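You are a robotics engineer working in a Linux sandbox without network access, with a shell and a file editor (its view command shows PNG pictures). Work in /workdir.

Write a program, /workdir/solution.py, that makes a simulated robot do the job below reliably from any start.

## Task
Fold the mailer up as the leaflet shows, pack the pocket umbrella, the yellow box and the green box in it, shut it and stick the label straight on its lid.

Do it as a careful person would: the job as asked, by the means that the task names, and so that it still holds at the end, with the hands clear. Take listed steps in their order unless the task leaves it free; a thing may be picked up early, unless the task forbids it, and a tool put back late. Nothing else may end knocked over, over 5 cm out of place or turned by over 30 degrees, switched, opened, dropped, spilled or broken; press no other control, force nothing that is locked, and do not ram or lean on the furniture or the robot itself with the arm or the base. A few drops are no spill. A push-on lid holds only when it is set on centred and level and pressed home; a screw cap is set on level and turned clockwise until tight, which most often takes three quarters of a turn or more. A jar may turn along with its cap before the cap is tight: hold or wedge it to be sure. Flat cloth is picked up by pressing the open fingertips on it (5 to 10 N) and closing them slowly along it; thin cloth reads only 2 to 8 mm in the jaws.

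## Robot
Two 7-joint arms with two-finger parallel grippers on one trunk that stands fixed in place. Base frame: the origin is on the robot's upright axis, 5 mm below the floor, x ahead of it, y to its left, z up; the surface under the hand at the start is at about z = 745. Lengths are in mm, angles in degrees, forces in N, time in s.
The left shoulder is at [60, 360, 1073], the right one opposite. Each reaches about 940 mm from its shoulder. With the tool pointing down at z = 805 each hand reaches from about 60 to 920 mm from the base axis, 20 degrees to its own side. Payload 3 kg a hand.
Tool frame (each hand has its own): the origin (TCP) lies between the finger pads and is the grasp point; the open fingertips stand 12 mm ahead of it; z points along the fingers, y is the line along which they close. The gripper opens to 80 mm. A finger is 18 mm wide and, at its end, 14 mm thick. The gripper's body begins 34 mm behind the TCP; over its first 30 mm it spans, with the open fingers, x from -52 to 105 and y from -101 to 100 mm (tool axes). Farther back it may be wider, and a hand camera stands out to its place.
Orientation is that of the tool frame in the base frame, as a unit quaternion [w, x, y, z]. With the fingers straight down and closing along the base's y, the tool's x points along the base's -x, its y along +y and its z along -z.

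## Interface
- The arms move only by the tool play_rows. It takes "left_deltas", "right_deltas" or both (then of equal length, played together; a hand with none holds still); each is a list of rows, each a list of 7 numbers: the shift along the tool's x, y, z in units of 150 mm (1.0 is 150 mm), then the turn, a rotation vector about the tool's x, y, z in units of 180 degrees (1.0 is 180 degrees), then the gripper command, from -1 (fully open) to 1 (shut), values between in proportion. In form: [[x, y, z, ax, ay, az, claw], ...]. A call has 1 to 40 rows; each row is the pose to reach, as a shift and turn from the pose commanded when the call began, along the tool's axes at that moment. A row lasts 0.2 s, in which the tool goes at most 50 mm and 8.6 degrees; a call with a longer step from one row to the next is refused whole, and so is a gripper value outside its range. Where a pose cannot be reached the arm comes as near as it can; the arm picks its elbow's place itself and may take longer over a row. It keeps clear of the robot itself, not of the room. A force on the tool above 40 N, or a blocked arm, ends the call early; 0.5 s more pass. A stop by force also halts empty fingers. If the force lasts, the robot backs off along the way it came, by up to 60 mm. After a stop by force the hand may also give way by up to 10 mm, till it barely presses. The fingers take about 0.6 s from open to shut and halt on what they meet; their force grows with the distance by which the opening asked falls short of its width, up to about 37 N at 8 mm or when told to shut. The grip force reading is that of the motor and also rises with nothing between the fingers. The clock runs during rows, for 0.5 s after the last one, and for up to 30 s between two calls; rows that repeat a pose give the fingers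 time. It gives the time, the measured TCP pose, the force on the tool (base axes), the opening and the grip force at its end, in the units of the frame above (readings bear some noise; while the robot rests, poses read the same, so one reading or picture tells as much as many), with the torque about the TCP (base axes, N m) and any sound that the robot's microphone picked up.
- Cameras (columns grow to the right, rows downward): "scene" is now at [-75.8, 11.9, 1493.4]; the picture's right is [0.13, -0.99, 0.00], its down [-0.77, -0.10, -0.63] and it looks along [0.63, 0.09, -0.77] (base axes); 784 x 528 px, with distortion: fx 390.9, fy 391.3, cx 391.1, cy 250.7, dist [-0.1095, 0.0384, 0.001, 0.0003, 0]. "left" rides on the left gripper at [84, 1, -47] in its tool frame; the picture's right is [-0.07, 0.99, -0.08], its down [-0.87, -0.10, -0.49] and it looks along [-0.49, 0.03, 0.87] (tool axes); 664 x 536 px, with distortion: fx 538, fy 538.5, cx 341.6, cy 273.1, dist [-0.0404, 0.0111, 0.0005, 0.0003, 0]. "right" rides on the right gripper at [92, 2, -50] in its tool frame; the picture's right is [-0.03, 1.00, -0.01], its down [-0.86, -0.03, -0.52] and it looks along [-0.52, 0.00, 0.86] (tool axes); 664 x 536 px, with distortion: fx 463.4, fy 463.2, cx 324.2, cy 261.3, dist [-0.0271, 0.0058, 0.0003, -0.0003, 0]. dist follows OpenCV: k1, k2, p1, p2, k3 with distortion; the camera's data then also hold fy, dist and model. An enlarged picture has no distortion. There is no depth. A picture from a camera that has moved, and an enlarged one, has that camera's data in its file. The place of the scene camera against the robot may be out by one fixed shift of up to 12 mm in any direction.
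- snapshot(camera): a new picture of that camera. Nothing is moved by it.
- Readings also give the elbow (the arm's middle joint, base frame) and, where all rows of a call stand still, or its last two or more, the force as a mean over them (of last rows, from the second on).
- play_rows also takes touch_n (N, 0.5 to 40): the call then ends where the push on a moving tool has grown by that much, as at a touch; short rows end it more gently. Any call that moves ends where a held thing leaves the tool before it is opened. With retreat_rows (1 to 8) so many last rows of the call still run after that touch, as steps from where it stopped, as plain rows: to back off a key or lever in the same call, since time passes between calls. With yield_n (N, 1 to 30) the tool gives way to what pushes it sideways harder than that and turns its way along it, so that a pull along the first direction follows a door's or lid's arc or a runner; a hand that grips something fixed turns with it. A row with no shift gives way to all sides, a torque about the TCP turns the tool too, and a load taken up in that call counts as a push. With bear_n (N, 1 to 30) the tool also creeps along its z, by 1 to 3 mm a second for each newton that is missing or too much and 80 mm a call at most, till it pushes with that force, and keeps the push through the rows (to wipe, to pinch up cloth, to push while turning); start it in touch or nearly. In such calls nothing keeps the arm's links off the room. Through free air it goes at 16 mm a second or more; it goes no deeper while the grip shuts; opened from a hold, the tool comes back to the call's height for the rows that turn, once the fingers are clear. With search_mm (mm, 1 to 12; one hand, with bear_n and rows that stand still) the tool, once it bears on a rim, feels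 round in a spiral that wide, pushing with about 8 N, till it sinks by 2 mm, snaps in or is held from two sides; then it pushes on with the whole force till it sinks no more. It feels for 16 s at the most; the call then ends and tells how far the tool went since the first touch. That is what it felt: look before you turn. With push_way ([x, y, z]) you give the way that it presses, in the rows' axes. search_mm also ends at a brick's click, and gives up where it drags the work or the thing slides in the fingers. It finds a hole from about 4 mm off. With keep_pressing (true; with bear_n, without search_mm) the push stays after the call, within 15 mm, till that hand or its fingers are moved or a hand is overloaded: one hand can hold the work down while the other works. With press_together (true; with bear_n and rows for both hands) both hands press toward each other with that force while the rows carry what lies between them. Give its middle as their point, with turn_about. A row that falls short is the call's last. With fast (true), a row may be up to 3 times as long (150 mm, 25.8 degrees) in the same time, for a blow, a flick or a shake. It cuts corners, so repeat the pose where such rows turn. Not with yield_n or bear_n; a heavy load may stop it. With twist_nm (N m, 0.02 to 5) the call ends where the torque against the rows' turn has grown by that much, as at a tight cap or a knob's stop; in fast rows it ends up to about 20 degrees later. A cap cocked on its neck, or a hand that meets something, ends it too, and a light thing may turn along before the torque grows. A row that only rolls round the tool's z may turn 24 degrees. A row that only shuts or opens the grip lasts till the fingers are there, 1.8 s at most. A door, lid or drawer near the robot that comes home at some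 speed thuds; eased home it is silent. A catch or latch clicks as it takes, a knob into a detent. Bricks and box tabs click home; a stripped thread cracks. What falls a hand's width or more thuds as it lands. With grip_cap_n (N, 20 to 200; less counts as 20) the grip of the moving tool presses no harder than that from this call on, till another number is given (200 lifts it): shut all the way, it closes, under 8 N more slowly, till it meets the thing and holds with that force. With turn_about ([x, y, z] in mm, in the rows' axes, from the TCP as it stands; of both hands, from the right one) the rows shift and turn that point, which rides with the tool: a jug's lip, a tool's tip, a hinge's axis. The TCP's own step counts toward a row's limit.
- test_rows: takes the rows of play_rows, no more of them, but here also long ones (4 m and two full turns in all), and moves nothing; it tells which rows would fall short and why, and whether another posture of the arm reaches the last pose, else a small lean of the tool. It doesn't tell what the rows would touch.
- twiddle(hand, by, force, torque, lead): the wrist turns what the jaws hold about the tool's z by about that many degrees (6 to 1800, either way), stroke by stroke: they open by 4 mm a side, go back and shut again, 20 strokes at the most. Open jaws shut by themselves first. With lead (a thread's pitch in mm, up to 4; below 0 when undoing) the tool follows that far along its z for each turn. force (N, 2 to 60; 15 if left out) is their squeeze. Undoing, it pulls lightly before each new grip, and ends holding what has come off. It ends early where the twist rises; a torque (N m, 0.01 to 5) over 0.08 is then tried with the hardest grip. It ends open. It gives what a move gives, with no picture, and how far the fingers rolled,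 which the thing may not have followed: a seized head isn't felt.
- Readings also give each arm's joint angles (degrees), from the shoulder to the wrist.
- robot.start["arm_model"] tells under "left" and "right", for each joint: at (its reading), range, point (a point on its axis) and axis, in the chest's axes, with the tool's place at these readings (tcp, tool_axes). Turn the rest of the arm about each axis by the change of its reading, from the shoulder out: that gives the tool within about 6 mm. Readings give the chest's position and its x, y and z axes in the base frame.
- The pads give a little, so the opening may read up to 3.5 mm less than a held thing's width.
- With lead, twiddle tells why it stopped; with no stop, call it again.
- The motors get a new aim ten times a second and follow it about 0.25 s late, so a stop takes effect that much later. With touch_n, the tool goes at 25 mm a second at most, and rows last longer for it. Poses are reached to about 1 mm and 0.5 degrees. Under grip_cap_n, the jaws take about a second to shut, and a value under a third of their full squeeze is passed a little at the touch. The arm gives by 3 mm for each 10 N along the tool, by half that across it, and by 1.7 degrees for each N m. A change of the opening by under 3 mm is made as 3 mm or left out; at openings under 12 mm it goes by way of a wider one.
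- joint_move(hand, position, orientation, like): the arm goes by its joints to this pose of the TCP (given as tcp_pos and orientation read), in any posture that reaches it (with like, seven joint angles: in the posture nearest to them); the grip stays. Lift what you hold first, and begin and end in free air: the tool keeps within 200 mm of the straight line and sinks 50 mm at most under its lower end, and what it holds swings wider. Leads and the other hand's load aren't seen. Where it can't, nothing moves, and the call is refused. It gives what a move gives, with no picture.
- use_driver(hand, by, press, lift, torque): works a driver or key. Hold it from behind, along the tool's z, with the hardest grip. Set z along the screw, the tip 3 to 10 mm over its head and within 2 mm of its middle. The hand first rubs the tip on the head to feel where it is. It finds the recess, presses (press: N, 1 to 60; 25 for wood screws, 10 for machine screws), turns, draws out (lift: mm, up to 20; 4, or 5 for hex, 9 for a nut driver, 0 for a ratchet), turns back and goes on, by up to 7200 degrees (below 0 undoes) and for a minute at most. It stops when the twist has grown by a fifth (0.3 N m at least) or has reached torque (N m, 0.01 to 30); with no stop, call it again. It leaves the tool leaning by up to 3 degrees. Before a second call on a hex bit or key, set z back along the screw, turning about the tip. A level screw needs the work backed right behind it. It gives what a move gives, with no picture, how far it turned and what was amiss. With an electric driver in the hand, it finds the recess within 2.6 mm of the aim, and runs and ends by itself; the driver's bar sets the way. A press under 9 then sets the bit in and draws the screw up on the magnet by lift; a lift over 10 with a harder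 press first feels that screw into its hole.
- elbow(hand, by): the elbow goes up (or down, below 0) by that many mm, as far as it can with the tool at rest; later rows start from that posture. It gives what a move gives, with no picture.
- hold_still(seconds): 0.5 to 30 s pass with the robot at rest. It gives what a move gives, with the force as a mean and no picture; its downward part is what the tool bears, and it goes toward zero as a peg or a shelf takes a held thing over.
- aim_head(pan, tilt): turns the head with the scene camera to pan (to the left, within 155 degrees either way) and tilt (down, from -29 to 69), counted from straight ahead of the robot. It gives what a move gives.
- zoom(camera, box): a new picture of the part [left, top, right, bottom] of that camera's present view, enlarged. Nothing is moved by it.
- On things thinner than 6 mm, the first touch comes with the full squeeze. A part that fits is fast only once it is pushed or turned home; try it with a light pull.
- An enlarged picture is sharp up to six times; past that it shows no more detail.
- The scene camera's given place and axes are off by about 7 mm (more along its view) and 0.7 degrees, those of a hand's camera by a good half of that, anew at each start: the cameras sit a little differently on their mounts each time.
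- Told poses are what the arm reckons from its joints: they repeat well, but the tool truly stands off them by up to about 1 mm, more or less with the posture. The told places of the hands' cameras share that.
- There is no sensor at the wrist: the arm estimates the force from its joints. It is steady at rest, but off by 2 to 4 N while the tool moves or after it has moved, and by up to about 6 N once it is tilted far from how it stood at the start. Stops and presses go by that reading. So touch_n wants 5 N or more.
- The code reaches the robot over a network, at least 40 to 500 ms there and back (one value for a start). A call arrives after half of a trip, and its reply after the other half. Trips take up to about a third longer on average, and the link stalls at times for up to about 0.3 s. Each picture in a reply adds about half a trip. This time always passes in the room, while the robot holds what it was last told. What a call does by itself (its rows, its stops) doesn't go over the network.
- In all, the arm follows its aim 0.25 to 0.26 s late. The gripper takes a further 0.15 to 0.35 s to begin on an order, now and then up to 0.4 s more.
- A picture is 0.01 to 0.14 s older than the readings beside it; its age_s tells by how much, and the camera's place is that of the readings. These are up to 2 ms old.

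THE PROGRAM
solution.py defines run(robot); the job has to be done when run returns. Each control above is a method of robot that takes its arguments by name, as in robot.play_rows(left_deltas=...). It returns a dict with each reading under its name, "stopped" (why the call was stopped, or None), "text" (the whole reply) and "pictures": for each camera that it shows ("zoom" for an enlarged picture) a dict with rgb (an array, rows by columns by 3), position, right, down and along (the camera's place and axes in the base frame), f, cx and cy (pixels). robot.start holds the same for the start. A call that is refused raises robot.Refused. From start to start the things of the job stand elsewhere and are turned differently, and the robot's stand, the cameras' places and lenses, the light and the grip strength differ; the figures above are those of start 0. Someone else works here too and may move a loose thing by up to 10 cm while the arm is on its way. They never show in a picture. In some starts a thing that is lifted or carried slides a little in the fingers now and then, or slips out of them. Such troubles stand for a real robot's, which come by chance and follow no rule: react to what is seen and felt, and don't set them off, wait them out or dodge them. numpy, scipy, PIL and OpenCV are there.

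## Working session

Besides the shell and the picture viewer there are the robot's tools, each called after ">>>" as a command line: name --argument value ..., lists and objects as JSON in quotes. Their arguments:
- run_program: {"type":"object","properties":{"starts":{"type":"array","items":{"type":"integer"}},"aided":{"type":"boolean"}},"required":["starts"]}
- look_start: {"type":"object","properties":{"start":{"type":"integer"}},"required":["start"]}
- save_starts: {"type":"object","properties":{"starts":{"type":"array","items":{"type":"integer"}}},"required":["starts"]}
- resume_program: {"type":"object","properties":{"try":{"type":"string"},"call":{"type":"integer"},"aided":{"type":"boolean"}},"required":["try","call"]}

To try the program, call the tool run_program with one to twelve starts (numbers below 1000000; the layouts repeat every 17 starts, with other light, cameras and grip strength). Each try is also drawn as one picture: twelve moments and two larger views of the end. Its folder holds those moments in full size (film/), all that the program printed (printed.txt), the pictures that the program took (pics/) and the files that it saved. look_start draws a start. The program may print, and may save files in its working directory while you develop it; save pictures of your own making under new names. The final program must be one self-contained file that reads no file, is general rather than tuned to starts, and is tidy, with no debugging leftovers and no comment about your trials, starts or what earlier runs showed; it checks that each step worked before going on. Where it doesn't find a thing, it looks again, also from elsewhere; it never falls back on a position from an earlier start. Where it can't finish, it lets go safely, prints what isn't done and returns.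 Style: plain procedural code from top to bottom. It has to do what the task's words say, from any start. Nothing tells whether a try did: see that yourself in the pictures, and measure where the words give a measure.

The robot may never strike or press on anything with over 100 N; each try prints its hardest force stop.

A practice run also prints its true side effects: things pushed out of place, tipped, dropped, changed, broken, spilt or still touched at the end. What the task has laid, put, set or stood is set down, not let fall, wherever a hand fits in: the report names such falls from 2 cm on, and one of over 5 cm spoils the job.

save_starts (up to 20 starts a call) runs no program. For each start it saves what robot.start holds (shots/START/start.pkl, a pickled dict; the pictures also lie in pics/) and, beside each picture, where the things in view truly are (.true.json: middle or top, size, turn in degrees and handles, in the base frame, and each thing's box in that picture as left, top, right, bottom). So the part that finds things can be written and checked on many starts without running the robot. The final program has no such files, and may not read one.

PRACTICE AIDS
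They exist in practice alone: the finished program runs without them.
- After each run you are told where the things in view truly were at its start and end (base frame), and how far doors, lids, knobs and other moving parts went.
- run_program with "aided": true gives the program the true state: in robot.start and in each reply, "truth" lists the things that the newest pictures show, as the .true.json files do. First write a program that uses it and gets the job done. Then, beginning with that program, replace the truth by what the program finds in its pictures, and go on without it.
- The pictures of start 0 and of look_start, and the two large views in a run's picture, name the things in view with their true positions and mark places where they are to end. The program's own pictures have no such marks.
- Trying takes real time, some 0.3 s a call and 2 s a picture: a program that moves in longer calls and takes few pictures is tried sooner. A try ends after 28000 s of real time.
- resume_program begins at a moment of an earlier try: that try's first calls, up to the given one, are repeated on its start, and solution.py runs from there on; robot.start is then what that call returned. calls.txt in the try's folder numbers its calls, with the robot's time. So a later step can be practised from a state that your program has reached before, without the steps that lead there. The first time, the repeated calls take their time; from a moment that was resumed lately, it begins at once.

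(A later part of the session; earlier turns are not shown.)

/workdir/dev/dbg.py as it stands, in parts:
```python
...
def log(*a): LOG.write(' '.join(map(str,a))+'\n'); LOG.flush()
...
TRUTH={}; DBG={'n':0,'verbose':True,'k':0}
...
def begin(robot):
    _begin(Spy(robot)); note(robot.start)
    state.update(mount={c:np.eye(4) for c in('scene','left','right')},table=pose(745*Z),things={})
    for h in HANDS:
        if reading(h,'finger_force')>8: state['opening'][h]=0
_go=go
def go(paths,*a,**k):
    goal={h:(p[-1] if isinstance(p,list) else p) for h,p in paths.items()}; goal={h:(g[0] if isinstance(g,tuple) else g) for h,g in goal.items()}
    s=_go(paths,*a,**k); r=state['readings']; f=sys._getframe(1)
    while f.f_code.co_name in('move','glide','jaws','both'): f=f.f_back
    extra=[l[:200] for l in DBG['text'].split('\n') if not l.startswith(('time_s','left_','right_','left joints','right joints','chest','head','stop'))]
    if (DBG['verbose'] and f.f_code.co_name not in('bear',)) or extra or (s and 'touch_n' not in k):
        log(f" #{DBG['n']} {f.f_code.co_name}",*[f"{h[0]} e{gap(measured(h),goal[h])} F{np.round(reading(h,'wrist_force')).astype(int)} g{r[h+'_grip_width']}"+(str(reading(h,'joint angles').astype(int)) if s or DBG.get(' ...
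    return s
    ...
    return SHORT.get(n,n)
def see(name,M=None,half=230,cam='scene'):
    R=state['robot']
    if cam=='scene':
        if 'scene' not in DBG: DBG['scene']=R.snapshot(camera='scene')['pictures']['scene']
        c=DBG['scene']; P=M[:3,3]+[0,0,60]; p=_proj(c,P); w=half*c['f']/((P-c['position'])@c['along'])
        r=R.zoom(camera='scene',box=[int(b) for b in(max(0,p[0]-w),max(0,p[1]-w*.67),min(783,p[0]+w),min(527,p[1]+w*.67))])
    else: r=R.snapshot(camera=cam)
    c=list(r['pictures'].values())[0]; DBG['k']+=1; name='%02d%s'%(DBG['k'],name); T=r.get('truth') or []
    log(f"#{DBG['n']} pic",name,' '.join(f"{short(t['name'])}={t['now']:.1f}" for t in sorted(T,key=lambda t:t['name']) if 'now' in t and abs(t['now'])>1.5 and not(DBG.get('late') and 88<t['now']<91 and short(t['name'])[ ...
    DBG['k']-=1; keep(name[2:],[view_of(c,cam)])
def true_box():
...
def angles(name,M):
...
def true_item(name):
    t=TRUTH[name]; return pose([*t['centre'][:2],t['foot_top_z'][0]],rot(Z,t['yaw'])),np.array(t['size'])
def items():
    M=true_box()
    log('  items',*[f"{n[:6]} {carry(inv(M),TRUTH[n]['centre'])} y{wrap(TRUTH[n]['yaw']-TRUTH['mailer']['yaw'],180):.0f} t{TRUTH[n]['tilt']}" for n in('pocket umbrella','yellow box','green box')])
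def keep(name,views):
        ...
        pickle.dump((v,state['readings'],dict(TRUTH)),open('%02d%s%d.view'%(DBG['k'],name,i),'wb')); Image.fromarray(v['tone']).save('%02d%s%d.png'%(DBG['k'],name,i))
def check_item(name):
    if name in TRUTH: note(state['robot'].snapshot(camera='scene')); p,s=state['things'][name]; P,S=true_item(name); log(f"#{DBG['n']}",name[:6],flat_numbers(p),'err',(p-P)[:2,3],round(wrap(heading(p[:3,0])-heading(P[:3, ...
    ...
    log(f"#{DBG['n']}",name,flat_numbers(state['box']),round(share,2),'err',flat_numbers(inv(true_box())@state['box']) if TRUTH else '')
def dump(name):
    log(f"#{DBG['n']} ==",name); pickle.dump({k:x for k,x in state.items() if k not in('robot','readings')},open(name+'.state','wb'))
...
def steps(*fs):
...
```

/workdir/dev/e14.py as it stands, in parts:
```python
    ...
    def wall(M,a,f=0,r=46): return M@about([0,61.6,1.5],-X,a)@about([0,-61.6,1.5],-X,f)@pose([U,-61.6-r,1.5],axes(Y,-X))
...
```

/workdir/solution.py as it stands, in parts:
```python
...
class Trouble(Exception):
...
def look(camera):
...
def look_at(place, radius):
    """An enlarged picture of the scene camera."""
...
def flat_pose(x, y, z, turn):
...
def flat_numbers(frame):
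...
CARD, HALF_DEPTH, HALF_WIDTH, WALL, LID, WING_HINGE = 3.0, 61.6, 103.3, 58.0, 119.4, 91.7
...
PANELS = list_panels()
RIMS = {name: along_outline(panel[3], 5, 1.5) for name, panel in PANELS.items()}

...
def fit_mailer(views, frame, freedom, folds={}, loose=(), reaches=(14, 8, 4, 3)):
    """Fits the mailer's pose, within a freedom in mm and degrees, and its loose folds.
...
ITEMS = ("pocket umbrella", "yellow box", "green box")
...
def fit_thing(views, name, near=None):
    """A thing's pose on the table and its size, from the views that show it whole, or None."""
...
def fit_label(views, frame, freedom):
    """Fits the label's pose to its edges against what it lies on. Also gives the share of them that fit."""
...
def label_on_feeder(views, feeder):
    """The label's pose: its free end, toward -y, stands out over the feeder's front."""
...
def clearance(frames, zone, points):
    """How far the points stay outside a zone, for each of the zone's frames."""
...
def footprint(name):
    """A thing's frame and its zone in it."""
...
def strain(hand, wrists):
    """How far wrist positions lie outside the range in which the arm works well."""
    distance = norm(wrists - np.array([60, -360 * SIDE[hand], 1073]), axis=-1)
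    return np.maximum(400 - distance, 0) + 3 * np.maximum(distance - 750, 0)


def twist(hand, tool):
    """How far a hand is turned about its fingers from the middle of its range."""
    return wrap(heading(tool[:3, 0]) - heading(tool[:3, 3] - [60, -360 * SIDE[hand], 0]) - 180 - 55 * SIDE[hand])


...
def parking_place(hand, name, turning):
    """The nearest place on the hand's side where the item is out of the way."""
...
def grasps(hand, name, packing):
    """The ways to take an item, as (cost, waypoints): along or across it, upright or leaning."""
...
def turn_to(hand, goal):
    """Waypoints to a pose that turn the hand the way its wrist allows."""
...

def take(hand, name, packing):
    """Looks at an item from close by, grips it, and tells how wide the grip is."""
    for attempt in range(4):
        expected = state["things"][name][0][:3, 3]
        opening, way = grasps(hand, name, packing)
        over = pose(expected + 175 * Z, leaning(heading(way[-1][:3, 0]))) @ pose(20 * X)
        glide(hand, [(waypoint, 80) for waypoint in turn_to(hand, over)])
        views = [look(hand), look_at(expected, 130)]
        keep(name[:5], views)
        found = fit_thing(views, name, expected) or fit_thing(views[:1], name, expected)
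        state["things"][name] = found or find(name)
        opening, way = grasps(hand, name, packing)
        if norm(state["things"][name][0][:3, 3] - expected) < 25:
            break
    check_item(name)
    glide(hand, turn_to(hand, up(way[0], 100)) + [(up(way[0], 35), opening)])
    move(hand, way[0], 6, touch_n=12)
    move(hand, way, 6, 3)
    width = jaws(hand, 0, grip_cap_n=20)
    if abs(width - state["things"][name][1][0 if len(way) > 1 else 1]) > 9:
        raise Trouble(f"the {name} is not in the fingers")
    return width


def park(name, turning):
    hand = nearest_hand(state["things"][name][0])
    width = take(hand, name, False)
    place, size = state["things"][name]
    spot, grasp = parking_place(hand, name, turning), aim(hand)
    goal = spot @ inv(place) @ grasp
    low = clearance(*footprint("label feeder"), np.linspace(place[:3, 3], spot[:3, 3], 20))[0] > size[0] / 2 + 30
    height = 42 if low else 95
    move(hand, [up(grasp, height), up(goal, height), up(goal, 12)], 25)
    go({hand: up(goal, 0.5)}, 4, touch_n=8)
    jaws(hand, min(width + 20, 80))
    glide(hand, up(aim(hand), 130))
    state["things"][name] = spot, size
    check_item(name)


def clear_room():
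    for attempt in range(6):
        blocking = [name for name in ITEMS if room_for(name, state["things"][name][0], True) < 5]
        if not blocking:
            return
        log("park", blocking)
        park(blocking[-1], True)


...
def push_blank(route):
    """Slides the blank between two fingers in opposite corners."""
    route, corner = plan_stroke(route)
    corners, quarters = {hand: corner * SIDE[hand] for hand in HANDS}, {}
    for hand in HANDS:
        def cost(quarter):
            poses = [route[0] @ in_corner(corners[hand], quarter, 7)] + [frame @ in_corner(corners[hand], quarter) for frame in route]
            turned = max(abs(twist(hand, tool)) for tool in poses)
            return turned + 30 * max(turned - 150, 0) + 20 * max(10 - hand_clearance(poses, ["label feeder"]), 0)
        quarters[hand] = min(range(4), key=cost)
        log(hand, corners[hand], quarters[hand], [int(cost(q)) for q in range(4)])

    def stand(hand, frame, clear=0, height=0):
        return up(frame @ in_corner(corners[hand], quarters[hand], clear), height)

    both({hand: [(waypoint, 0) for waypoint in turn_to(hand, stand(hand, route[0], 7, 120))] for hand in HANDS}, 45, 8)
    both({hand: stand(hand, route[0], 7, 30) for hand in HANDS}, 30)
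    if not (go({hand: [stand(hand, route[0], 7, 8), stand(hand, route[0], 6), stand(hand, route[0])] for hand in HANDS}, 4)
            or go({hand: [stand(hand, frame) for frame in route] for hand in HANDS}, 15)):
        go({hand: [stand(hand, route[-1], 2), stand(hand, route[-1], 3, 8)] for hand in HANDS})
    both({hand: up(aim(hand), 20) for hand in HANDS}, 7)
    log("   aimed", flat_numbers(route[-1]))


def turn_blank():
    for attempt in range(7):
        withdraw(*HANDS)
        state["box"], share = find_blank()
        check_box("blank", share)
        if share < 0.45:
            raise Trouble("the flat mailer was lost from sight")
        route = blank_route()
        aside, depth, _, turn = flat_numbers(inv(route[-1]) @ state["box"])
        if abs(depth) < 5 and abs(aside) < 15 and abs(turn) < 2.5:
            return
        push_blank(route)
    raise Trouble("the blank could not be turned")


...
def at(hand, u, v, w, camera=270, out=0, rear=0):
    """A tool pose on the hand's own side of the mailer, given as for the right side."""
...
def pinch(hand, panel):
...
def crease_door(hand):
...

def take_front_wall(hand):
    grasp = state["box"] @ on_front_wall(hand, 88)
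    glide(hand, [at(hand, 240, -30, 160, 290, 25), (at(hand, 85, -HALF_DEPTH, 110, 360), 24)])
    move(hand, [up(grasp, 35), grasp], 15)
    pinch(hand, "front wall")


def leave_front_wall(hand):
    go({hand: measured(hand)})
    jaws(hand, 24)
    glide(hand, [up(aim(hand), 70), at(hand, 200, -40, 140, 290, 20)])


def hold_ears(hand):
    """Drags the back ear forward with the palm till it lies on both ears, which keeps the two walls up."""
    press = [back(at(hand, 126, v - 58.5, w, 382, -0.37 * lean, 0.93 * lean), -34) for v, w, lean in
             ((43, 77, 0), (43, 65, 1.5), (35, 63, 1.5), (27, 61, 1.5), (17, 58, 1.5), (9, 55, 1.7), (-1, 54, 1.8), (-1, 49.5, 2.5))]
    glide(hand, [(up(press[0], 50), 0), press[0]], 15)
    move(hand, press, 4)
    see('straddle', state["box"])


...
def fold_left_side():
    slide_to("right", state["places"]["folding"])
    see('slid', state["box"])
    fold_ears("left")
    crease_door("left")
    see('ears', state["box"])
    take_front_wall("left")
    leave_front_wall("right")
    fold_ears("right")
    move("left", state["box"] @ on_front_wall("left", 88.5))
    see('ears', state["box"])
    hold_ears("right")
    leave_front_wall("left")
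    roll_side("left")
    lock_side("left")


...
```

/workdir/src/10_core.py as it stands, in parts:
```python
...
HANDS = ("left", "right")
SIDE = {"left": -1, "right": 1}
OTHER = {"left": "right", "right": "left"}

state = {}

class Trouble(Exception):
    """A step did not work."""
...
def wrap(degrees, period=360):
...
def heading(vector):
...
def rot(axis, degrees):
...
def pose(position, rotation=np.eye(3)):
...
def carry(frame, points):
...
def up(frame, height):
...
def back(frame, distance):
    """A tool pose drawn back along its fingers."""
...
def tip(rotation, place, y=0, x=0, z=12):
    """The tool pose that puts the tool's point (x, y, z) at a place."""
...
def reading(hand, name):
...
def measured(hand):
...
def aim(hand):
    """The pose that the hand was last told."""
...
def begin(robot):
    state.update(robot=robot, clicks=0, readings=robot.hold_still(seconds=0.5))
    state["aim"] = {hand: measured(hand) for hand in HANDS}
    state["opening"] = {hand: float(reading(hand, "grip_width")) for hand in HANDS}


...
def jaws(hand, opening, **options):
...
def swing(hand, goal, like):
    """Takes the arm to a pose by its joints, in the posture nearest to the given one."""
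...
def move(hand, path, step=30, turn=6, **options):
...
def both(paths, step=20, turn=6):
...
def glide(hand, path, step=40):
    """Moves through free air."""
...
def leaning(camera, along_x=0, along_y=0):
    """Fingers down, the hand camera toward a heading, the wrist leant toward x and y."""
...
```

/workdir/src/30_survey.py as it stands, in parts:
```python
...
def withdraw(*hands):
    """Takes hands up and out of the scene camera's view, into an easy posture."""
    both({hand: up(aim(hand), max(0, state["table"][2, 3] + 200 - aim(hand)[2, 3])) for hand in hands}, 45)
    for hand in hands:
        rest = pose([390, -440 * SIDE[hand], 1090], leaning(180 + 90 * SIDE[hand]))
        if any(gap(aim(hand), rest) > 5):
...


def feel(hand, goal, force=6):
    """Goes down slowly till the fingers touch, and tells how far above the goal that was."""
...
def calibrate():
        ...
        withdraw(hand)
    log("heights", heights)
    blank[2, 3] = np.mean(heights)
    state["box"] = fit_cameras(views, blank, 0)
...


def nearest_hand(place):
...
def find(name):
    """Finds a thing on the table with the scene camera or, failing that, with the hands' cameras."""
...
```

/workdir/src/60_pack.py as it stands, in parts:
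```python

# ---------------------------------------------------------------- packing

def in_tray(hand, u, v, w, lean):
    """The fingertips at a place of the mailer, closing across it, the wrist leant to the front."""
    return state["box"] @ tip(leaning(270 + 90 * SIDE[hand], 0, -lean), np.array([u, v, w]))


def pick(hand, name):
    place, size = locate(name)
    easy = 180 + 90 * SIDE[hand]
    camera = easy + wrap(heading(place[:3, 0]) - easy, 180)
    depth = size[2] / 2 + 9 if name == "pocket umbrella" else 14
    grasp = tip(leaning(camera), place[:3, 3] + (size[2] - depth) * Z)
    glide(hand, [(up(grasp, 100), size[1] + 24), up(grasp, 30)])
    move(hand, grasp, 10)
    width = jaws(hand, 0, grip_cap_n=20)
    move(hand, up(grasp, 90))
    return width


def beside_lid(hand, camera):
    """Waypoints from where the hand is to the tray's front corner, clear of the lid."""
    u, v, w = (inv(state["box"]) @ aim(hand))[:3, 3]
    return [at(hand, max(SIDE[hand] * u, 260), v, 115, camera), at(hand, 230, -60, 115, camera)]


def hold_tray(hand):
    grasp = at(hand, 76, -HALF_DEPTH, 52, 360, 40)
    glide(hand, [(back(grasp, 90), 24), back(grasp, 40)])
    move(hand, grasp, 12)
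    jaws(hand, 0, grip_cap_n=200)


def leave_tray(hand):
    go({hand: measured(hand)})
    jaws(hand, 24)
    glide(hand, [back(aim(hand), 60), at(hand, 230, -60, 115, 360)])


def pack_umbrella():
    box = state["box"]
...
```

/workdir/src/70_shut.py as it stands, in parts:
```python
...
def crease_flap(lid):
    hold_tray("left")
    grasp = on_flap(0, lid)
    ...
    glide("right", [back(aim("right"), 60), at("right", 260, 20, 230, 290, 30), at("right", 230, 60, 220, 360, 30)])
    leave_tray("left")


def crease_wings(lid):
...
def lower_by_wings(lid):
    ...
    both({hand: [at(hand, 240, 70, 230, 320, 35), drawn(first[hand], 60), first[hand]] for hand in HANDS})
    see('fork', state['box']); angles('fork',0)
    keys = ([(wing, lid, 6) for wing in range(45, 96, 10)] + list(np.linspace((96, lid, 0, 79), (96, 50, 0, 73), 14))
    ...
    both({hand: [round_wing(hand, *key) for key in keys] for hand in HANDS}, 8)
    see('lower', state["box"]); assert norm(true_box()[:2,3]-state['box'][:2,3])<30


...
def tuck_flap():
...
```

```bash
cd /workdir
python3 - <<'E'
def sub(p,*pairs):
    s=open(p).read()
    for a,b in zip(pairs[::2],pairs[1::2]):
        assert a in s,(p,a[:60]); s=s.replace(a,b)
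    open(p,'w').write(s)
open('dev/ed.py','w').write('''def sub(p,*pairs):
    import glob; p=glob.glob('/workdir/src/'+p+'*')[0] if p[0].isdigit() else '/workdir/'+p
    s=open(p).read()
    for a,b in zip(pairs[::2],pairs[1::2]):
        assert a in s,(p,a[:60]); s=s.replace(a,b)
    open(p,'w').write(s)
def fn(p,name,text):
    import glob,re; p=glob.glob('/workdir/src/'+p+'*')[0] if p[0].isdigit() else '/workdir/'+p
    s=open(p).read(); m=re.search(r'^def '+name+r'\\(.*?(?=\\n\\n\\n|\\n\\Z)',s,re.S|re.M); assert m,name
    text=text.strip('\\n'); open(p,'w').write(s[:m.start()]+text+s[m.end():] if text else s[:m.start()-3]+s[m.end():])
''')
exec(open('dev/ed.py').read())
sub('10','OTHER = {"left": "right", "right": "left"}\n','OTHER = {"left": "right", "right": "left"}\nSHOULDER = {"left": np.array([60, 360, 1073]), "right": np.array([60, -360, 1073])}\n',
'''    state.update(robot=robot, clicks=0, readings=robot.hold_still(seconds=0.5))
''','''    state.update(robot=robot, clicks=0, readings=robot.hold_still(seconds=0.5), table=pose(745 * Z), things={},
                 mount={camera: np.eye(4) for camera in ("scene", *HANDS)})
''')
open('src/10_core.py','a').write('''

def above(hand, tool, height):
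    """A pose higher up; close to the shoulder it leans outward, to stay in reach."""
    outward = (tool[:3, 3] - SHOULDER[hand]) * [1, 1, 0]
    lean = np.clip((340 - norm(outward)) / 3.5, 0, min(30, height / 4))
    return pose(tool[:3, 3] + height * Z, rot(np.cross(Z, outward), lean) @ tool[:3, :3])
''')
sub('dev/dbg.py',"    state.update(mount={c:np.eye(4) for c in('scene','left','right')},table=pose(745*Z),things={})\n","",
"def see(name,M=None,half=230,cam='scene'):\n    R=state['robot']\n","def see(name,M=None,half=230,cam='scene'):\n    R=state['robot']; M=state['box'] if M is None else M\n    if name in DBG.get('skip',()): return\n")
sub('30','''    both({hand: up(aim(hand), max(0, state["table"][2, 3] + 200 - aim(hand)[2, 3])) for hand in hands}, 45)''',
'''    go({hand: above(hand, aim(hand), max(0, state["table"][2, 3] + 200 - aim(hand)[2, 3])) for hand in hands}, 45)''','    log("heights", heights)\n','')
sub('35','np.array([60, -360 * SIDE[hand], 1073])','SHOULDER[hand]','[60, -360 * SIDE[hand], 0]','SHOULDER[hand]')
fn('40','take','''
def take(hand, name, packing):
    """Looks at an item from close by, grips it, and tells how wide the grip is."""
    for attempt in range(4):
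        expected = state["things"][name][0][:3, 3]
        opening, way = grasps(hand, name, packing)
        over = above(hand, pose(expected, leaning(heading(way[-1][:3, 0]))) @ pose(20 * X), 175)
        glide(hand, [(waypoint, 80) for waypoint in turn_to(hand, over)])
        views = [look(hand), look_at(expected, 130)]
        state["things"][name] = fit_thing(views, name, expected) or fit_thing(views[:1], name, expected) or find(name)
        opening, way = grasps(hand, name, packing)
        if norm(state["things"][name][0][:3, 3] - expected) < 25:
            break
    check_item(name, views)
    glide(hand, turn_to(hand, above(hand, way[0], 100)) + [(up(way[0], 35), opening)])
    move(hand, way[0], 6, touch_n=12)
    move(hand, way, 6, 3)
    width = jaws(hand, 0, grip_cap_n=20)
    if abs(width - state["things"][name][1][0 if len(way) > 1 else 1]) > 10:
        raise Trouble(f"the {name} is not in the fingers")
    return width


def lift_over(hand, name, goal):
    """Waypoints that carry an item to above a pose, as low as the feeder allows."""
    line = np.linspace(aim(hand)[:3, 3], goal[:3, 3], 20)
    height = 42 if clearance(*footprint("label feeder"), line)[0] > state["things"][name][1][0] / 2 + 30 else 95
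    return [above(hand, tool, height) for tool in [aim(hand)] + turn_to(hand, goal)]
''')
fn('40','park','''
def park(name, turning):
    hand = nearest_hand(state["things"][name][0])
    width = take(hand, name, False)
    place, size = state["things"][name]
    spot = parking_place(hand, name, turning)
    goal = spot @ inv(place) @ aim(hand)
    move(hand, lift_over(hand, name, goal) + [up(goal, 12)], 25)
    go({hand: up(goal, 0.5)}, 4, touch_n=8)
    jaws(hand, min(width + 20, 80))
    glide(hand, [up(aim(hand), 30), above(hand, aim(hand), 130)])
    state["things"][name] = spot, size
''')
sub('40','        log("park", blocking)\n','','stand(hand, route[0], 7, 120))]','above(hand, stand(hand, route[0], 7), 120))]',
'        log(hand, corners[hand], quarters[hand], [int(cost(q)) for q in range(4)])\n','','    log("   aimed", flat_numbers(route[-1]))\n','',
'''        aside, depth, _, turn = flat_numbers(inv(route[-1]) @ state["box"])
        if abs(depth) < 5 and abs(aside) < 15 and abs(turn) < 2.5:''','''        aside, _, _, turn = flat_numbers(inv(route[-1]) @ state["box"])
        overhang = -carry(inv(state["table"]) @ state["box"], [75, -120, 0])[0]
        if 12 < overhang < 32 and abs(aside) < 25 and abs(turn) < 5:''')
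fn('50','take_front_wall','''
def take_front_wall(hand, lean):
    grasp = at(hand, 75, -HALF_DEPTH - 1.5, 45.5 + lean / 6, 360, lean, -2)
    glide(hand, [at(hand, 230, -50, 140, 330, 20), (back(grasp, 80), 24), back(grasp, 40)])
    move(hand, grasp, 12)
    pinch(hand, "front wall")
''')
fn('50','leave_front_wall','''
def leave_front_wall(hand):
    go({hand: measured(hand)})
    jaws(hand, 24)
    glide(hand, [back(aim(hand), 70), at(hand, 230, -50, 140, 330, 20)])
''')
sub('50','''    press = [back(at(hand, 126, v - 58.5, w, 382, -0.37 * lean, 0.93 * lean), -34) for v, w, lean in
             ((43, 77, 0), (43, 65, 1.5), (35, 63, 1.5), (27, 61, 1.5), (17, 58, 1.5), (9, 55, 1.7), (-1, 54, 1.8), (-1, 49.5, 2.5))]''',
'''    press = [back(at(hand, u, v - 58.5, w, 382, -0.37 * lean, 0.93 * lean), -34) for u, v, w, lean in
             ((126, 43, 77, 0), (126, 43, 65, 1.5), (126, 35, 63, 1.5), (126, 27, 61, 1.5), (126, 17, 58, 1.5),
              (126, 9, 55, 1.7), (126, -1, 54, 1.8), (126, -1, 49.5, 2.5), (122, -1, 49.5, 2.5))]''',
'''    take_front_wall("left")
    leave_front_wall("right")''','''    take_front_wall("left", 0)
    leave_front_wall("right")''','''    take_front_wall("left")
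    crease_door("right")''','''    take_front_wall("left", 22)
    see('door')
    crease_door("right")
    see('door')''')
open('src/30_survey.py','a').write('''

def locate_mailer(folds, loose=()):
    """Measures where the folded mailer stands, and gives the angles of its folds."""
    withdraw(*HANDS)
    views = [look_at(carry(state["box"], [0, 30, 80]), 210)]
    frame, folds, share = fit_mailer(views, state["box"], [15, 15, 0, 0, 0, 5], folds, loose, (25, 14, 8, 4, 3))
    keep('locate', views)
    if share < 0.4:
        raise Trouble("the mailer does not look as it should")
    state["box"] = frame
    check_box("locate", share, {name: folds[name] for name in loose})
    return folds
''')
sub('22','RIMS = {name','''TRAY = {name: 90 if name.startswith(HANDS) else 88 for name in PANELS if "wall" in name or "ear" in name}
SHUT = {**TRAY, "lid": 92, "flap": 90, "left wing": 90, "right wing": 90}
RIMS = {name''')
open('src/60_pack.py','w').write('''

# ---------------------------------------------------------------- packing

def in_tray(hand, v, w, lean):
    """The fingertips on the mailer's middle line, closing along it, the wrist leant to the front."""
    return state["box"] @ tip(leaning(270 + 90 * SIDE[hand], 0, -lean), np.array([6 * SIDE[hand], v, w]))


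def bring(hand, name, camera):
    """Carries the held item to the tray's front corner, clear of the lid."""
    u, v, w = (inv(state["box"]) @ aim(hand))[:3, 3]
    beside = at(hand, 270, min(v, 0), w, camera)
    move(hand, lift_over(hand, name, beside) + [at(hand, 220, -55, 100, camera)], 25)


def pack_umbrella(hand):
    """Lays the umbrella in the tray, which bends the lid back, and pushes it to the back wall."""
    take_front_wall(OTHER[hand], 40)
    width = take(hand, "pocket umbrella", True)
    bring(hand, "pocket umbrella", 360)
    move(hand, in_tray(hand, -50, 85, 8))
    move(hand, [in_tray(hand, 10, 76, 8), in_tray(hand, 10, 22, 5)], 10)
    see("umb")
    jaws(hand, width + 7)
    move(hand, [in_tray(hand, 10, 50, 8), (in_tray(hand, -10, 70, 8), 40)], 10)
    jaws(hand, 0)
    move(hand, [in_tray(hand, *key) for key in ((-29, 45, 0), (-29, 25, 0), (-23, 21, 0), (44 - width, 21, 4))], 4)
    glide(hand, [in_tray(hand, -25, 50, 8), in_tray(hand, -50, 100, 8), at(hand, 230, -60, 115, 360)], 20)
    leave_front_wall(OTHER[hand])
    see("umb"); items()


def pack_box(hand, name, side):
    """Lays a small box in a front corner of the tray."""
    length = take(hand, name, True)
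    slant = leaning(270, -15 * side)
    over = [state["box"] @ tip(slant, np.array([side * u, -28, w]), side * length / 2) for u, w in
            ((68 - length, 85), (76 - length, 40), (78 - length, 15))]
    bring(hand, name, 300)
    move(hand, over[0])
    move(hand, over[1:], 10)
    jaws(hand, length + 6)
    glide(hand, over[1::-1] + [at(hand, 230, -60, 115, 300)], 20)
    see("box"); items()


def pack():
    sides = [-1, 1]
    for name in ITEMS:
        locate_mailer({**TRAY, "lid": -15}, ["lid"])
        hand = nearest_hand(state["things"][name][0])
        if name == "pocket umbrella":
            pack_umbrella(hand)
        else:
            side = -SIDE[hand] if -SIDE[hand] in sides else SIDE[hand]
            pack_box(hand, name, side)
            sides.remove(side)
        del state["things"][name]
    glide("left", (at("left", 0, -50, 190, 270), 80))
    keep('packed', [look("left")]); items()
    glide("left", at("left", 230, -60, 190, 270))
''')
sub('70','hold_tray("left")','take_front_wall("left", 40)','leave_tray("left")','leave_front_wall("left")',"; angles('fork',0)","","; assert norm(true_box()[:2,3]-state['box'][:2,3])<30","")
open('src/70_shut.py','a').write('''

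def shut():
    folds = locate_mailer({**TRAY, "lid": -25}, ["lid"])
    lid = folds["lid"] + folds["back wall"] - 90
    for hand in HANDS:
        swing(hand, at(hand, 270, 0, 230, 330), [0, 0, 0, 130, 0, 50, -45])
    crease_flap(lid)
    crease_wings(lid)
    lower_by_wings(lid + 2)
    tuck_flap()
    locate_mailer(SHUT, ["lid"])
''')
open('src/80_label.py','w').write('''

# ---------------------------------------------------------------- the label

LID_TOP = 60


def peel_label():
    """Pinches the label's free corner from the side and lifts it off the feeder."""
    feeder = find("label feeder")
    views = [look_at(feeder[0][:3, 3] + 60 * Z, 130)]
    label, share = label_on_feeder(views, feeder)
    glide("right", (label @ pose([0, -20, 120], leaning(270)), 80))
    views.append(look("right"))
    label, share = label_on_feeder(views, feeder)
    keep('label', views); check_label(label, share)
    grasp = label @ tip(leaning(270, 58), np.array([16, -38, 0]))
    glide("right", [(up(back(grasp, 45), 60), 30), back(grasp, 45) @ pose(-8 * Y)])
    move("right", grasp, 5)
    jaws("right", 0, grip_cap_n=200)
    move("right", up(grasp, 50), 4)
    move("right", up(grasp, 100), 10)


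def with_label(u, w):
    return state["box"] @ tip(leaning(270, 52), np.array([u, -38, w]))


def dab(hand, tool):
    move(hand, up(tool, 9))
    feel(hand, tool, 8)


def lay_label():
    holding = state["box"] @ tip(leaning(180, -22), np.array([0, 15, LID_TOP]), 0, 8)
    move("right", [with_label(30, 170), with_label(30, 105)], 25)
    glide("left", [at("left", 230, 0, 190, 360, 10), (at("left", 60, 0, 150, 360, 10), 80)])
    keep('held', [look("left"), look_at(carry(state["box"], [20, 0, 70]), 130)]); check_label()
    move("right", [with_label(30, 92), with_label(35, 83), with_label(38, 75)], 3)
    glide("left", (up(holding, 30), 0))
    dab("left", holding)
    jaws("right", 10)
    move("right", with_label(65, 77), 4)
    glide("right", [with_label(100, 120), at("right", 230, -60, 170)])
    glide("left", [up(holding, 30), (at("left", 0, 0, 170, 360), 80)])


def press_label():
    views = [look("left")]
    label, share = fit_label(views, state["box"] @ pose([25, 0, LID_TOP]), [10, 10, 0, 5])
    keep('laid', views); check_label(label, share)
    jaws("left", 0)
    for u in (-20, 0, 20):
        for v in (0, -31, 31):
            dab("left", label @ tip(leaning(180), np.array([u, v, 0])))
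            move("left", up(aim("left"), 12))
    glide("left", (at("left", 0, 0, 170, 360), 80))
    keep('done', [look("left")]); check_label()
    withdraw(*HANDS)
''')
s=open('dev/dbg.py').read()
a=s.index('def check_item'); b=s.index('def dump')
s=s[:a]+'''def check_item(name,views):
    if name in TRUTH:
        p,s=state['things'][name]; P,S=true_item(name); e=(p-P)[:2,3]; t=wrap(heading(p[:3,0])-heading(P[:3,0]),180)
        if norm(e)>2.5 or abs(t)>3 or max(abs(s-S))>5: keep(name[:5],views); log(f"#{DBG['n']}",name[:6],'err',e,round(t,1),s-S)
def check_box(name,share=0,folds={}):
    log(f"#{DBG['n']}",name,flat_numbers(state['box']).round()[[0,1,3]],round(share,2),'err',flat_numbers(inv(true_box())@state['box']) if TRUTH else '',*[f"{k}={v:.0f}/{TRUTH.get('mailer '+k.replace('wing','lid wing').replace('flap','tuck flap'),{}).get('now')}" for k,v in folds.items()])
def check_label(L=None,share=0):
    t=TRUTH.get('label'); T=flat_pose(*t['centre'],t['yaw']) if t else None
    log(f"#{DBG['n']} label",*(['on box',flat_numbers(inv(true_box())@T),t['tilt'],t['foot_top_z']] if t else []),*([round(share,2),'err',flat_numbers(inv(T if t else state['box'])@L)] if L is not None else []))
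'''+s[b:]
s=s.replace("def items():\n","def items():\n    if not TRUTH: return\n").replace("l[:200] for l in","l[-170:] for l in").replace("(s or '')[:80]","(s or '').replace('the force on the tool passed its limit','force')[:50]")
open('dev/dbg.py','w').write(s)
E
cat > dev/e28.py <<'E'
def run(robot):
    begin(robot); DBG.update(verbose=False,late=1,skip=('ramp','slid','ears','roll','rock','shut','lock','wing','tuck'))
    steps(survey,clear_room,turn_blank,raise_walls,fold_left_side,fold_right_side,pack,shut,peel_label,lay_label,press_label)
E
sed -i 's/    log(f"#{DBG\[.n.\]} ==",name); pickle/    LOG.write(f"[{DBG['"'n'"']} {name}] "); LOG.flush(); pickle/' dev/dbg.py; grep -n "def dump" -A1 dev/dbg.py | cut -c1-120; sed -i "s/; log(DBG.get('text','')\[:400\].replace('\\\\n',' | '))//" dev/dbg.py; dev/mk e28; python3 -m pyflakes solution.py | head
```

```text
90:def dump(name):
91-    LOG.write(f"[{DBG['n']} {name}] "); LOG.flush(); pickle.dump({k:x for k,x in state.items() if k not in('robot','r
python3.13: No module named pyflakes
```

>>> run_program --starts '[11,0]' --aided true

```text
start 11: the program ran to its end; ended at 341 s after 154 calls; force stops 3, the hardest at 40 N; side effects: um box front is still touched; um box left back ear is still touched; picture: runs/087_start11/film.png
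truly, at the start (base frame, mm): mailer middle [467.0, 166.0, 743.0], turned -2.0 degrees; pocket umbrella middle [528.0, 591.0, 754.0], turned 119.0 degrees; mailer inside top [467.0, 170.0, 744.0], turned -2.0 degrees; green box middle [323.0, -83.0, 753.0], turned -81.0 degrees; label middle [490.0, -182.0, 816.0], turned -85.0 degrees; mailer front wall middle [464.0, 76.0, 743.0], turned to 0.0 degrees (shut 90.0, open 0.0); mailer tuck flap middle [476.0, 431.0, 743.0], turned to -0.0 degrees (shut 90.0, open 0.0); mailer right front ear middle [591.0, 73.0, 743.0], turned to -0.0 degrees (shut 90.0, open 0.0); label feeder middle [527.0, -179.0, 779.0], turned -85.0 degrees; mailer lid middle [473.0, 346.0, 743.0], turned to -0.0 degrees (shut 90.0, open 0.0); mailer left front ear middle [337.0, 81.0, 743.0], turned to -0.0 degrees (shut 90.0, open 0.0); mailer left lid wing middle [360.0, 351.0, 743.0], turned to 0.0 degrees (shut 90.0, open 0.0); mailer right lid wing middle [587.0, 343.0, 743.0], turned to 0.0 degrees (shut 90.0, open 0.0); mailer right outer wall middle [600.0, 162.0, 743.0], turned to 0.0 degrees (shut 90.0, open 0.0); mailer right wall top middle [632.0, 161.0, 743.0], turned to 0.0 degrees (shut 90.0, open 0.0); mailer left outer wall middle [335.0, 171.0, 743.0], turned to 0.0 degrees (shut 90.0, open 0.0)
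truly, at the end (base frame, mm): mailer middle [418.0, 171.0, 744.0], turned -90.0 degrees; pocket umbrella middle [528.0, 591.0, 754.0], turned 119.0 degrees; mailer inside top [422.0, 171.0, 745.0], turned -90.0 degrees; yellow box middle [287.0, 550.0, 753.0], turned -53.0 degrees; label middle [490.0, -182.0, 816.0], turned -85.0 degrees; mailer left back ear middle [487.0, 249.0, 774.0], turned to 142.0 degrees (shut 90.0, open 0.0); mailer right front ear middle [355.0, 44.0, 773.0], turned to 0.3 degrees (shut 90.0, open 0.0); mailer front wall middle [356.0, 172.0, 774.0], turned to 88.0 degrees (shut 90.0, open 0.0); mailer left outer wall middle [419.0, 304.0, 744.0], turned to 0.2 degrees (shut 90.0, open 0.0); mailer right outer wall middle [417.0, 39.0, 744.0], turned to 0.4 degrees (shut 90.0, open 0.0); mailer back wall middle [500.0, 171.0, 764.0], turned to 47.5 degrees (shut 90.0, open 0.0); mailer left wall top middle [419.0, 336.0, 744.0], turned to 0.1 degrees (shut 90.0, open 0.0); mailer left lid wing middle [563.0, 284.0, 829.0], turned to 0.2 degrees (shut 90.0, open 0.0); mailer left front ear middle [357.0, 299.0, 773.0], turned to 0.0 degrees (shut 90.0, open 0.0); mailer left inner wall middle [419.0, 368.0, 744.0], turned to -0.0 degrees (shut 90.0, open 0.0); mailer lid middle [561.0, 170.0, 828.0], turned to -0.2 degrees (shut 90.0, open 0.0)
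truly, parts that move: mailer front wall turns from 90 (shut) to 0 (open) degrees: 0 at the start, 0 to 88.3 on the way, 88 at the end; mailer tuck flap turns from 90 (shut) to 0 (open) degrees: -0 at the start, -0 to -0 on the way, 0 at the end; mailer right front ear turns from 90 (shut) to 0 (open) degrees: -0 at the start, -0 to 0.9 on the way, 0.3 at the end; mailer lid turns from 90 (shut) to 0 (open) degrees: -0 at the start, -0.2 to 5.8 on the way, -0.2 at the end; mailer left front ear turns from 90 (shut) to 0 (open) degrees: -0 at the start, -0 to -0 on the way, 0 at the end; mailer left lid wing turns from 90 (shut) to 0 (open) degrees: 0 at the start, 0 to 0.2 on the way, 0.2 at the end; mailer right lid wing turns from 90 (shut) to 0 (open) degrees: 0 at the start, 0 to 0.3 on the way, 0.3 at the end; mailer right outer wall turns from 90 (shut) to 0 (open) degrees: 0 at the start, -0.2 to 0.9 on the way, 0.4 at the end

start 0: the program ran to its end; ended at 318 s after 145 calls; force stops 1, the hardest at 41 N; side effects: um box left roll is still touched; um box left inner is still touched; um box right front ear is still touched; picture: runs/087_start0/film.png
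truly, at the start (base frame, mm): mailer middle [448.0, 7.0, 746.0], turned -98.0 degrees; pocket umbrella middle [624.0, 366.0, 758.0], turned 28.0 degrees; mailer inside top [452.0, 7.0, 748.0], turned -98.0 degrees; yellow box middle [503.0, -313.0, 757.0], turned -140.0 degrees; green box middle [476.0, 403.0, 757.0], turned 157.0 degrees; label middle [656.0, -280.0, 820.0], turned -130.0 degrees; mailer right back ear middle [520.0, -131.0, 746.0], turned to 0.0 degrees (shut 90.0, open 0.0); label feeder middle [685.0, -305.0, 782.0], turned -130.0 degrees; mailer right lid wing middle [612.0, -129.0, 746.0], turned to 0.0 degrees (shut 90.0, open 0.0); mailer right inner wall middle [422.0, -188.0, 746.0], turned to 0.0 degrees (shut 90.0, open 0.0); mailer right wall top middle [426.0, -156.0, 746.0], turned to 0.0 degrees (shut 90.0, open 0.0); mailer right outer wall middle [430.0, -124.0, 746.0], turned to 0.0 degrees (shut 90.0, open 0.0); mailer left inner wall middle [474.0, 202.0, 746.0], turned to 0.0 degrees (shut 90.0, open 0.0); mailer left wall top middle [469.0, 171.0, 746.0], turned to 0.0 degrees (shut 90.0, open 0.0); mailer left outer wall middle [465.0, 139.0, 746.0], turned to 0.0 degrees (shut 90.0, open 0.0); mailer back wall middle [538.0, -5.0, 746.0], turned to -0.0 degrees (shut 90.0, open 0.0)
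truly, at the end (base frame, mm): mailer middle [527.0, 51.0, 746.0], turned -91.0 degrees; pocket umbrella middle [642.0, 386.0, 758.0], turned 27.0 degrees; mailer inside top [531.0, 51.0, 748.0], turned -91.0 degrees; yellow box middle [496.0, -440.0, 757.0], turned -141.0 degrees; green box middle [495.0, 499.0, 757.0], turned 156.0 degrees; label middle [656.0, -280.0, 820.0], turned -130.0 degrees; mailer left inner wall middle [529.0, 170.0, 806.0], turned to 20.3 degrees (shut 90.0, open 0.0); mailer right front ear middle [487.0, -39.0, 777.0], turned to 109.5 degrees (shut 90.0, open 0.0); mailer left wall top middle [530.0, 196.0, 788.0], turned to 85.5 degrees (shut 90.0, open 0.0); mailer left outer wall middle [529.0, 176.0, 766.0], turned to 41.4 degrees (shut 90.0, open 0.0); mailer left front ear middle [491.0, 155.0, 777.0], turned to 82.2 degrees (shut 90.0, open 0.0); mailer right outer wall middle [525.0, -81.0, 747.0], turned to 0.3 degrees (shut 90.0, open 0.0); mailer left back ear middle [584.0, 153.0, 785.0], turned to 84.7 degrees (shut 90.0, open 0.0); mailer right wall top middle [525.0, -114.0, 747.0], turned to 1.1 degrees (shut 90.0, open 0.0); mailer right inner wall middle [524.0, -146.0, 748.0], turned to 0.7 degrees (shut 90.0, open 0.0); mailer front wall middle [463.0, 52.0, 775.0], turned to 83.4 degrees (shut 90.0, open 0.0)
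truly, parts that move: mailer right back ear turns from 90 (shut) to 0 (open) degrees: 0 at the start, 0 to 159 on the way, 79.3 at the end; mailer right lid wing turns from 90 (shut) to 0 (open) degrees: 0 at the start, 0 to 0.5 on the way, 0.5 at the end; mailer right inner wall turns from 90 (shut) to 0 (open) degrees: 0 at the start, 0 to 0.7 on the way, 0.7 at the end; mailer right wall top turns from 90 (shut) to 0 (open) degrees: 0 at the start, 0 to 4.6 on the way, 1.1 at the end; mailer right outer wall turns from 90 (shut) to 0 (open) degrees: 0 at the start, -0.1 to 2.4 on the way, 0.3 at the end; mailer left inner wall turns from 90 (shut) to 0 (open) degrees: 0 at the start, 0 to 80.7 on the way, 20.3 at the end; mailer left wall top turns from 90 (shut) to 0 (open) degrees: 0 at the start, 0 to 109.3 on the way, 85.5 at the end; mailer left outer wall turns from 90 (shut) to 0 (open) degrees: 0 at the start, 0 to 73.1 on the way, 41.4 at the end
```

```bash
cd /workdir; W=300 dev/lg
```

```text
/workdir/runs/087_start0
#30 cal [449.   7. -98.] 0 err [0.1 1.1 0.5 0. ]
[39 survey] #42 green  err [ 4.3 -0.8] -0.9 [ 0.7 -0.  -3.8]
#64 pocket err [ 1.5 -2.5] -0.7 [-6.  -6.5  1.1]
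[72 clear_room] #77 blank [449.   7. -98.] 0.84 err [0.2 1.2 0.5 0. ]
#88 blank [456.  70. -97.] 0.82 err [ 0.9  1.9  0.5 -0.9]
[88 turn_blank] [105 raise_walls] #137 pic 03straddle beL=83.3 H1L=29.2 beR=79.3 ('at', [0, -1, 0], 1)
 #144 roll_side l e[45.8 39. ] F[0 1 3] g49.2[ 19  19  -3 136  73  37 -49] stopped in row 6 (left hand): force at 41 N (the r 
EXC Trouble('the left arm stopped: stopped in row 6 (left hand): the force on the tool passed its limit at 41 N (the readings are from after the stop); the commanded pose is now the measured one') [('run', 1523), ('steps', 1520), ('fold_left_side', 1157), ('roll_side', 1111), ('move', 191)]
#145 pic 04exc f=83.4 beL=85.2 feL=82.2 H3L=20.3 H1L=41.8 H2L=85.5 beR=79.3 ('at', [16, -2, -1], 0)
/workdir/runs/087_start11
#30 cal [469. 167.  -2.] 0 err [1.7 0.7 1.1 0.5]
[51 survey] [62 clear_room] #66 blank [469. 167.  -2.] 0.93 err [1.9 0.9 1.1 0.5]
#78 blank [492. 153. -12.] 0.91 err [2.1 0.8 1.1 0.6]
 #83 push_blank l e[28.8  3.5] F[-4  0 16] g9.4[-40  22  29 157 -76  11 -18] r e[17.8  3.2] F[-2  0 -1] g0.0[ 66  21  -6 153  19   5 -57] stopped in row 3 (left hand): force at 40 N (the r 
#89 blank [352. 147. -77.] 0.83 err [1.  2.  1.1 0.2]
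#100 blank [344. 124. -82.] 0.77 err [0.5 1.7 1.1 0.9]
 #104 push_blank l e[17.6  2.4] F[ 0 -1  1] g0.0[  7  17   2 164   9  -2 -82] r e[16.6  2.4] F[0 2 1] g0.0[ 44  21   5 153 -25   5 -23] stopped in row 5 (right hand): force at 40 N (the  
#110 blank [337. 135. -82.] 0.86 err [ 1.1  1.4  1.1 -0. ]
 #113 push_blank l e[3.5 0.3] F[ 1 -2  1] g0.0[  8  18   1 163  10  -1 -82] r e[5.  0.7] F[0 1 0] g0.0[ 42  21   6 154 -26   5 -23] stopped in row 13 (right hand): force at 40 N (the 
#119 blank [337. 135. -82.] 0.87 err [1.2 1.4 1.1 0. ]
#130 blank [334. 123. -84.] 0.88 err [1.4 2.2 1.1 0.3]
[130 turn_blank] [147 raise_walls]  #152 fold_ears l e[15.3 16.8] F[1 2 0] g17.8[ 46  18 -23 149  64  12 -18] out of reach ['left hand out of reach, approached as far as the arm can: row 14 (row 14: the arm would meet the other arm; short by 5.0 mm and 6.0 degrees)']
EXC Trouble('the left arm stopped: out of reach') [('run', 1523), ('steps', 1520), ('fold_left_side', 1147), ('fold_ears', 1036), ('move', 191)]
#154 pic 01exc b=47.8 f=88.0 beL=142.3 ('at', [1, 1, 0], 1)
```

```bash
cd /workdir && cat > dev/e29.py <<'E'
def run(robot):
    begin(robot); DBG['verbose']=False; state['box']=pose([450,0,745]); withdraw('left','right')
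    for hand,spots in (('right',[(270,-10,250),(285,-200,180),(720,0,180),(420,-350,270)]),('left',[(290,350,90),(720,350,180),(400,520,0)])):
        for x,y,cam in spots:
            T=tip(leaning(cam),np.array([x,y,741.25]))
            glide(hand,[(above(hand,T,100),0),up(T,14)])
            h=feel(hand,T); z=measured(hand)[2,3]-T[2,3]; F=reading(hand,'wrist_force')
            out=[]
            move(hand,up(T,5)); 
            for d in (2,1.5,1,.5,0,-.5,-1):
                go({hand:up(T,d)},2); a=measured(hand)[2,3]-T[2,3]; f=reading(hand,'wrist_force')[2]
                s=_go({hand:[up(T,d)@pose(p) for p in (10*X,-10*X,0*X,10*Y,-10*Y,0*Y)]},5)
                out.append(f"{d}:{a:.1f}/{f:.0f}"+(' STOP'+s[15:17] if s else ''))
                if s: break
            log(hand,x,y,'feel',round(h,2),round(z,2),F,out)
            glide(hand,[up(aim(hand),20),above(hand,T,100)])
        withdraw(hand)
E
dev/mk e29
```

```text
(no output)
```

>>> run_program --starts '[11]' --aided true

```text
start 11: the program ran to its end; ended at 181 s after 71 calls; force stops 6, the hardest at 65 N; side effects: none; picture: runs/088_start11/film.png
truly, at the start (base frame, mm): mailer middle [467.0, 166.0, 743.0], turned -2.0 degrees; pocket umbrella middle [528.0, 591.0, 754.0], turned 119.0 degrees; mailer inside top [467.0, 170.0, 744.0], turned -2.0 degrees; green box middle [323.0, -83.0, 753.0], turned -81.0 degrees; label middle [490.0, -182.0, 816.0], turned -85.0 degrees; mailer front wall middle [464.0, 76.0, 743.0], turned to 0.0 degrees (shut 90.0, open 0.0); mailer tuck flap middle [476.0, 431.0, 743.0], turned to -0.0 degrees (shut 90.0, open 0.0); mailer right front ear middle [591.0, 73.0, 743.0], turned to -0.0 degrees (shut 90.0, open 0.0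); label feeder middle [527.0, -179.0, 779.0], turned -85.0 degrees; mailer lid middle [473.0, 346.0, 743.0], turned to -0.0 degrees (shut 90.0, open 0.0); mailer left front ear middle [337.0, 81.0, 743.0], turned to -0.0 degrees (shut 90.0, open 0.0); mailer left lid wing middle [360.0, 351.0, 743.0], turned to 0.0 degrees (shut 90.0, open 0.0); mailer right lid wing middle [587.0, 343.0, 743.0], turned to 0.0 degrees (shut 90.0, open 0.0); mailer right outer wall middle [600.0, 162.0, 743.0], turned to 0.0 degrees (shut 90.0, open 0.0); mailer right wall top middle [632.0, 161.0, 743.0], turned to 0.0 degrees (shut 90.0, open 0.0); mailer left outer wall middle [335.0, 171.0, 743.0], turned to 0.0 degrees (shut 90.0, open 0.0)
truly, at the end (base frame, mm): mailer middle [467.0, 166.0, 743.0], turned -2.0 degrees; pocket umbrella middle [528.0, 591.0, 754.0], turned 119.0 degrees; green box middle [323.0, -83.0, 753.0], turned -81.0 degrees; label middle [490.0, -182.0, 816.0], turned -85.0 degrees; mailer left inner wall middle [271.0, 173.0, 743.0], turned to 0.0 degrees (shut 90.0, open 0.0); mailer left wall top middle [302.0, 172.0, 743.0], turned to 0.0 degrees (shut 90.0, open 0.0); mailer lid middle [473.0, 346.0, 743.0], turned to -0.0 degrees (shut 90.0, open 0.0); mailer left outer wall middle [335.0, 171.0, 743.0], turned to 0.0 degrees (shut 90.0, open 0.0); mailer back wall middle [470.0, 257.0, 743.0], turned to -0.0 degrees (shut 90.0, open 0.0); mailer tuck flap middle [476.0, 431.0, 743.0], turned to -0.0 degrees (shut 90.0, open 0.0); mailer left front ear middle [337.0, 81.0, 743.0], turned to -0.0 degrees (shut 90.0, open 0.0); mailer right lid wing middle [587.0, 343.0, 743.0], turned to 0.0 degrees (shut 90.0, open 0.0); mailer right back ear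 middle [597.0, 251.0, 743.0], turned to 0.0 degrees (shut 90.0, open 0.0); mailer front wall middle [464.0, 76.0, 743.0], turned to 0.0 degrees (shut 90.0, open 0.0); mailer right outer wall middle [600.0, 162.0, 743.0], turned to 0.0 degrees (shut 90.0, open 0.0); mailer right wall top middle [632.0, 161.0, 743.0], turned to 0.0 degrees (shut 90.0, open 0.0)
truly, parts that move: mailer front wall turns from 90 (shut) to 0 (open) degrees: 0 at the start, 0 to 0 on the way, 0 at the end; mailer tuck flap turns from 90 (shut) to 0 (open) degrees: -0 at the start, -0 to -0 on the way, -0 at the end; mailer right front ear turns from 90 (shut) to 0 (open) degrees: -0 at the start, -0 to -0 on the way, -0 at the end; mailer lid turns from 90 (shut) to 0 (open) degrees: -0 at the start, -0 to -0 on the way, -0 at the end; mailer left front ear turns from 90 (shut) to 0 (open) degrees: -0 at the start, -0 to -0 on the way, -0 at the end; mailer left lid wing turns from 90 (shut) to 0 (open) degrees: 0 at the start, 0 to 0 on the way, 0 at the end; mailer right lid wing turns from 90 (shut) to 0 (open) degrees: 0 at the start, 0 to 0 on the way, 0 at the end; mailer right outer wall turns from 90 (shut) to 0 (open) degrees: 0 at the start, 0 to 0 on the way, 0 at the end
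```

```bash
cd /workdir; W=300 dev/lg
```

```text
/workdir/runs/088_start11
right 270 -10 feel 0.58 0.55 [-0.2  0.3  0.1] ['2:2.2/2', '1.5:2.0/-0', '1:1.5/0', '0.5:1.1/-0', '0:0.8/2 STOP6 ']
right 285 -200 feel 0.68 0.65 [-0.9  1.3  0.1] ['2:1.5/0', '1.5:1.5/0', '1:1.0/-0', '0.5:0.8/-0', '0:0.5/4 STOP5 ']
right 720 0 feel 1.57 1.15 [0.2 1.2 1.4] ['2:1.9/1', '1.5:1.9/2', '1:1.0/-0', '0.5:1.0/1', '0:0.9/3', '-0.5:0.9/7', '-1:1.0/6 STOP6 ']
right 420 -350 feel 0.61 0.55 [1.5 1.2 0.2] ['2:1.6/-0', '1.5:1.6/0', '1:1.0/-0', '0.5:0.8/-0 STOP13']
 #69 run l e[4.3 0.3] F[ 2 -1  3] g0.0[ -84  -37  121  168  107   33 -156] stopped in row 1 (left hand): force at 40 N (the r 
EXC Trouble('the left arm stopped: stopped in row 1 (left hand): the force on the tool passed its limit at 40 N (the readings are from after the stop); the commanded pose is now the measured one') [('run', 1529), ('move', 191)]
#71 pic 01exc  ('at', [17, 166, -2], 0)
```

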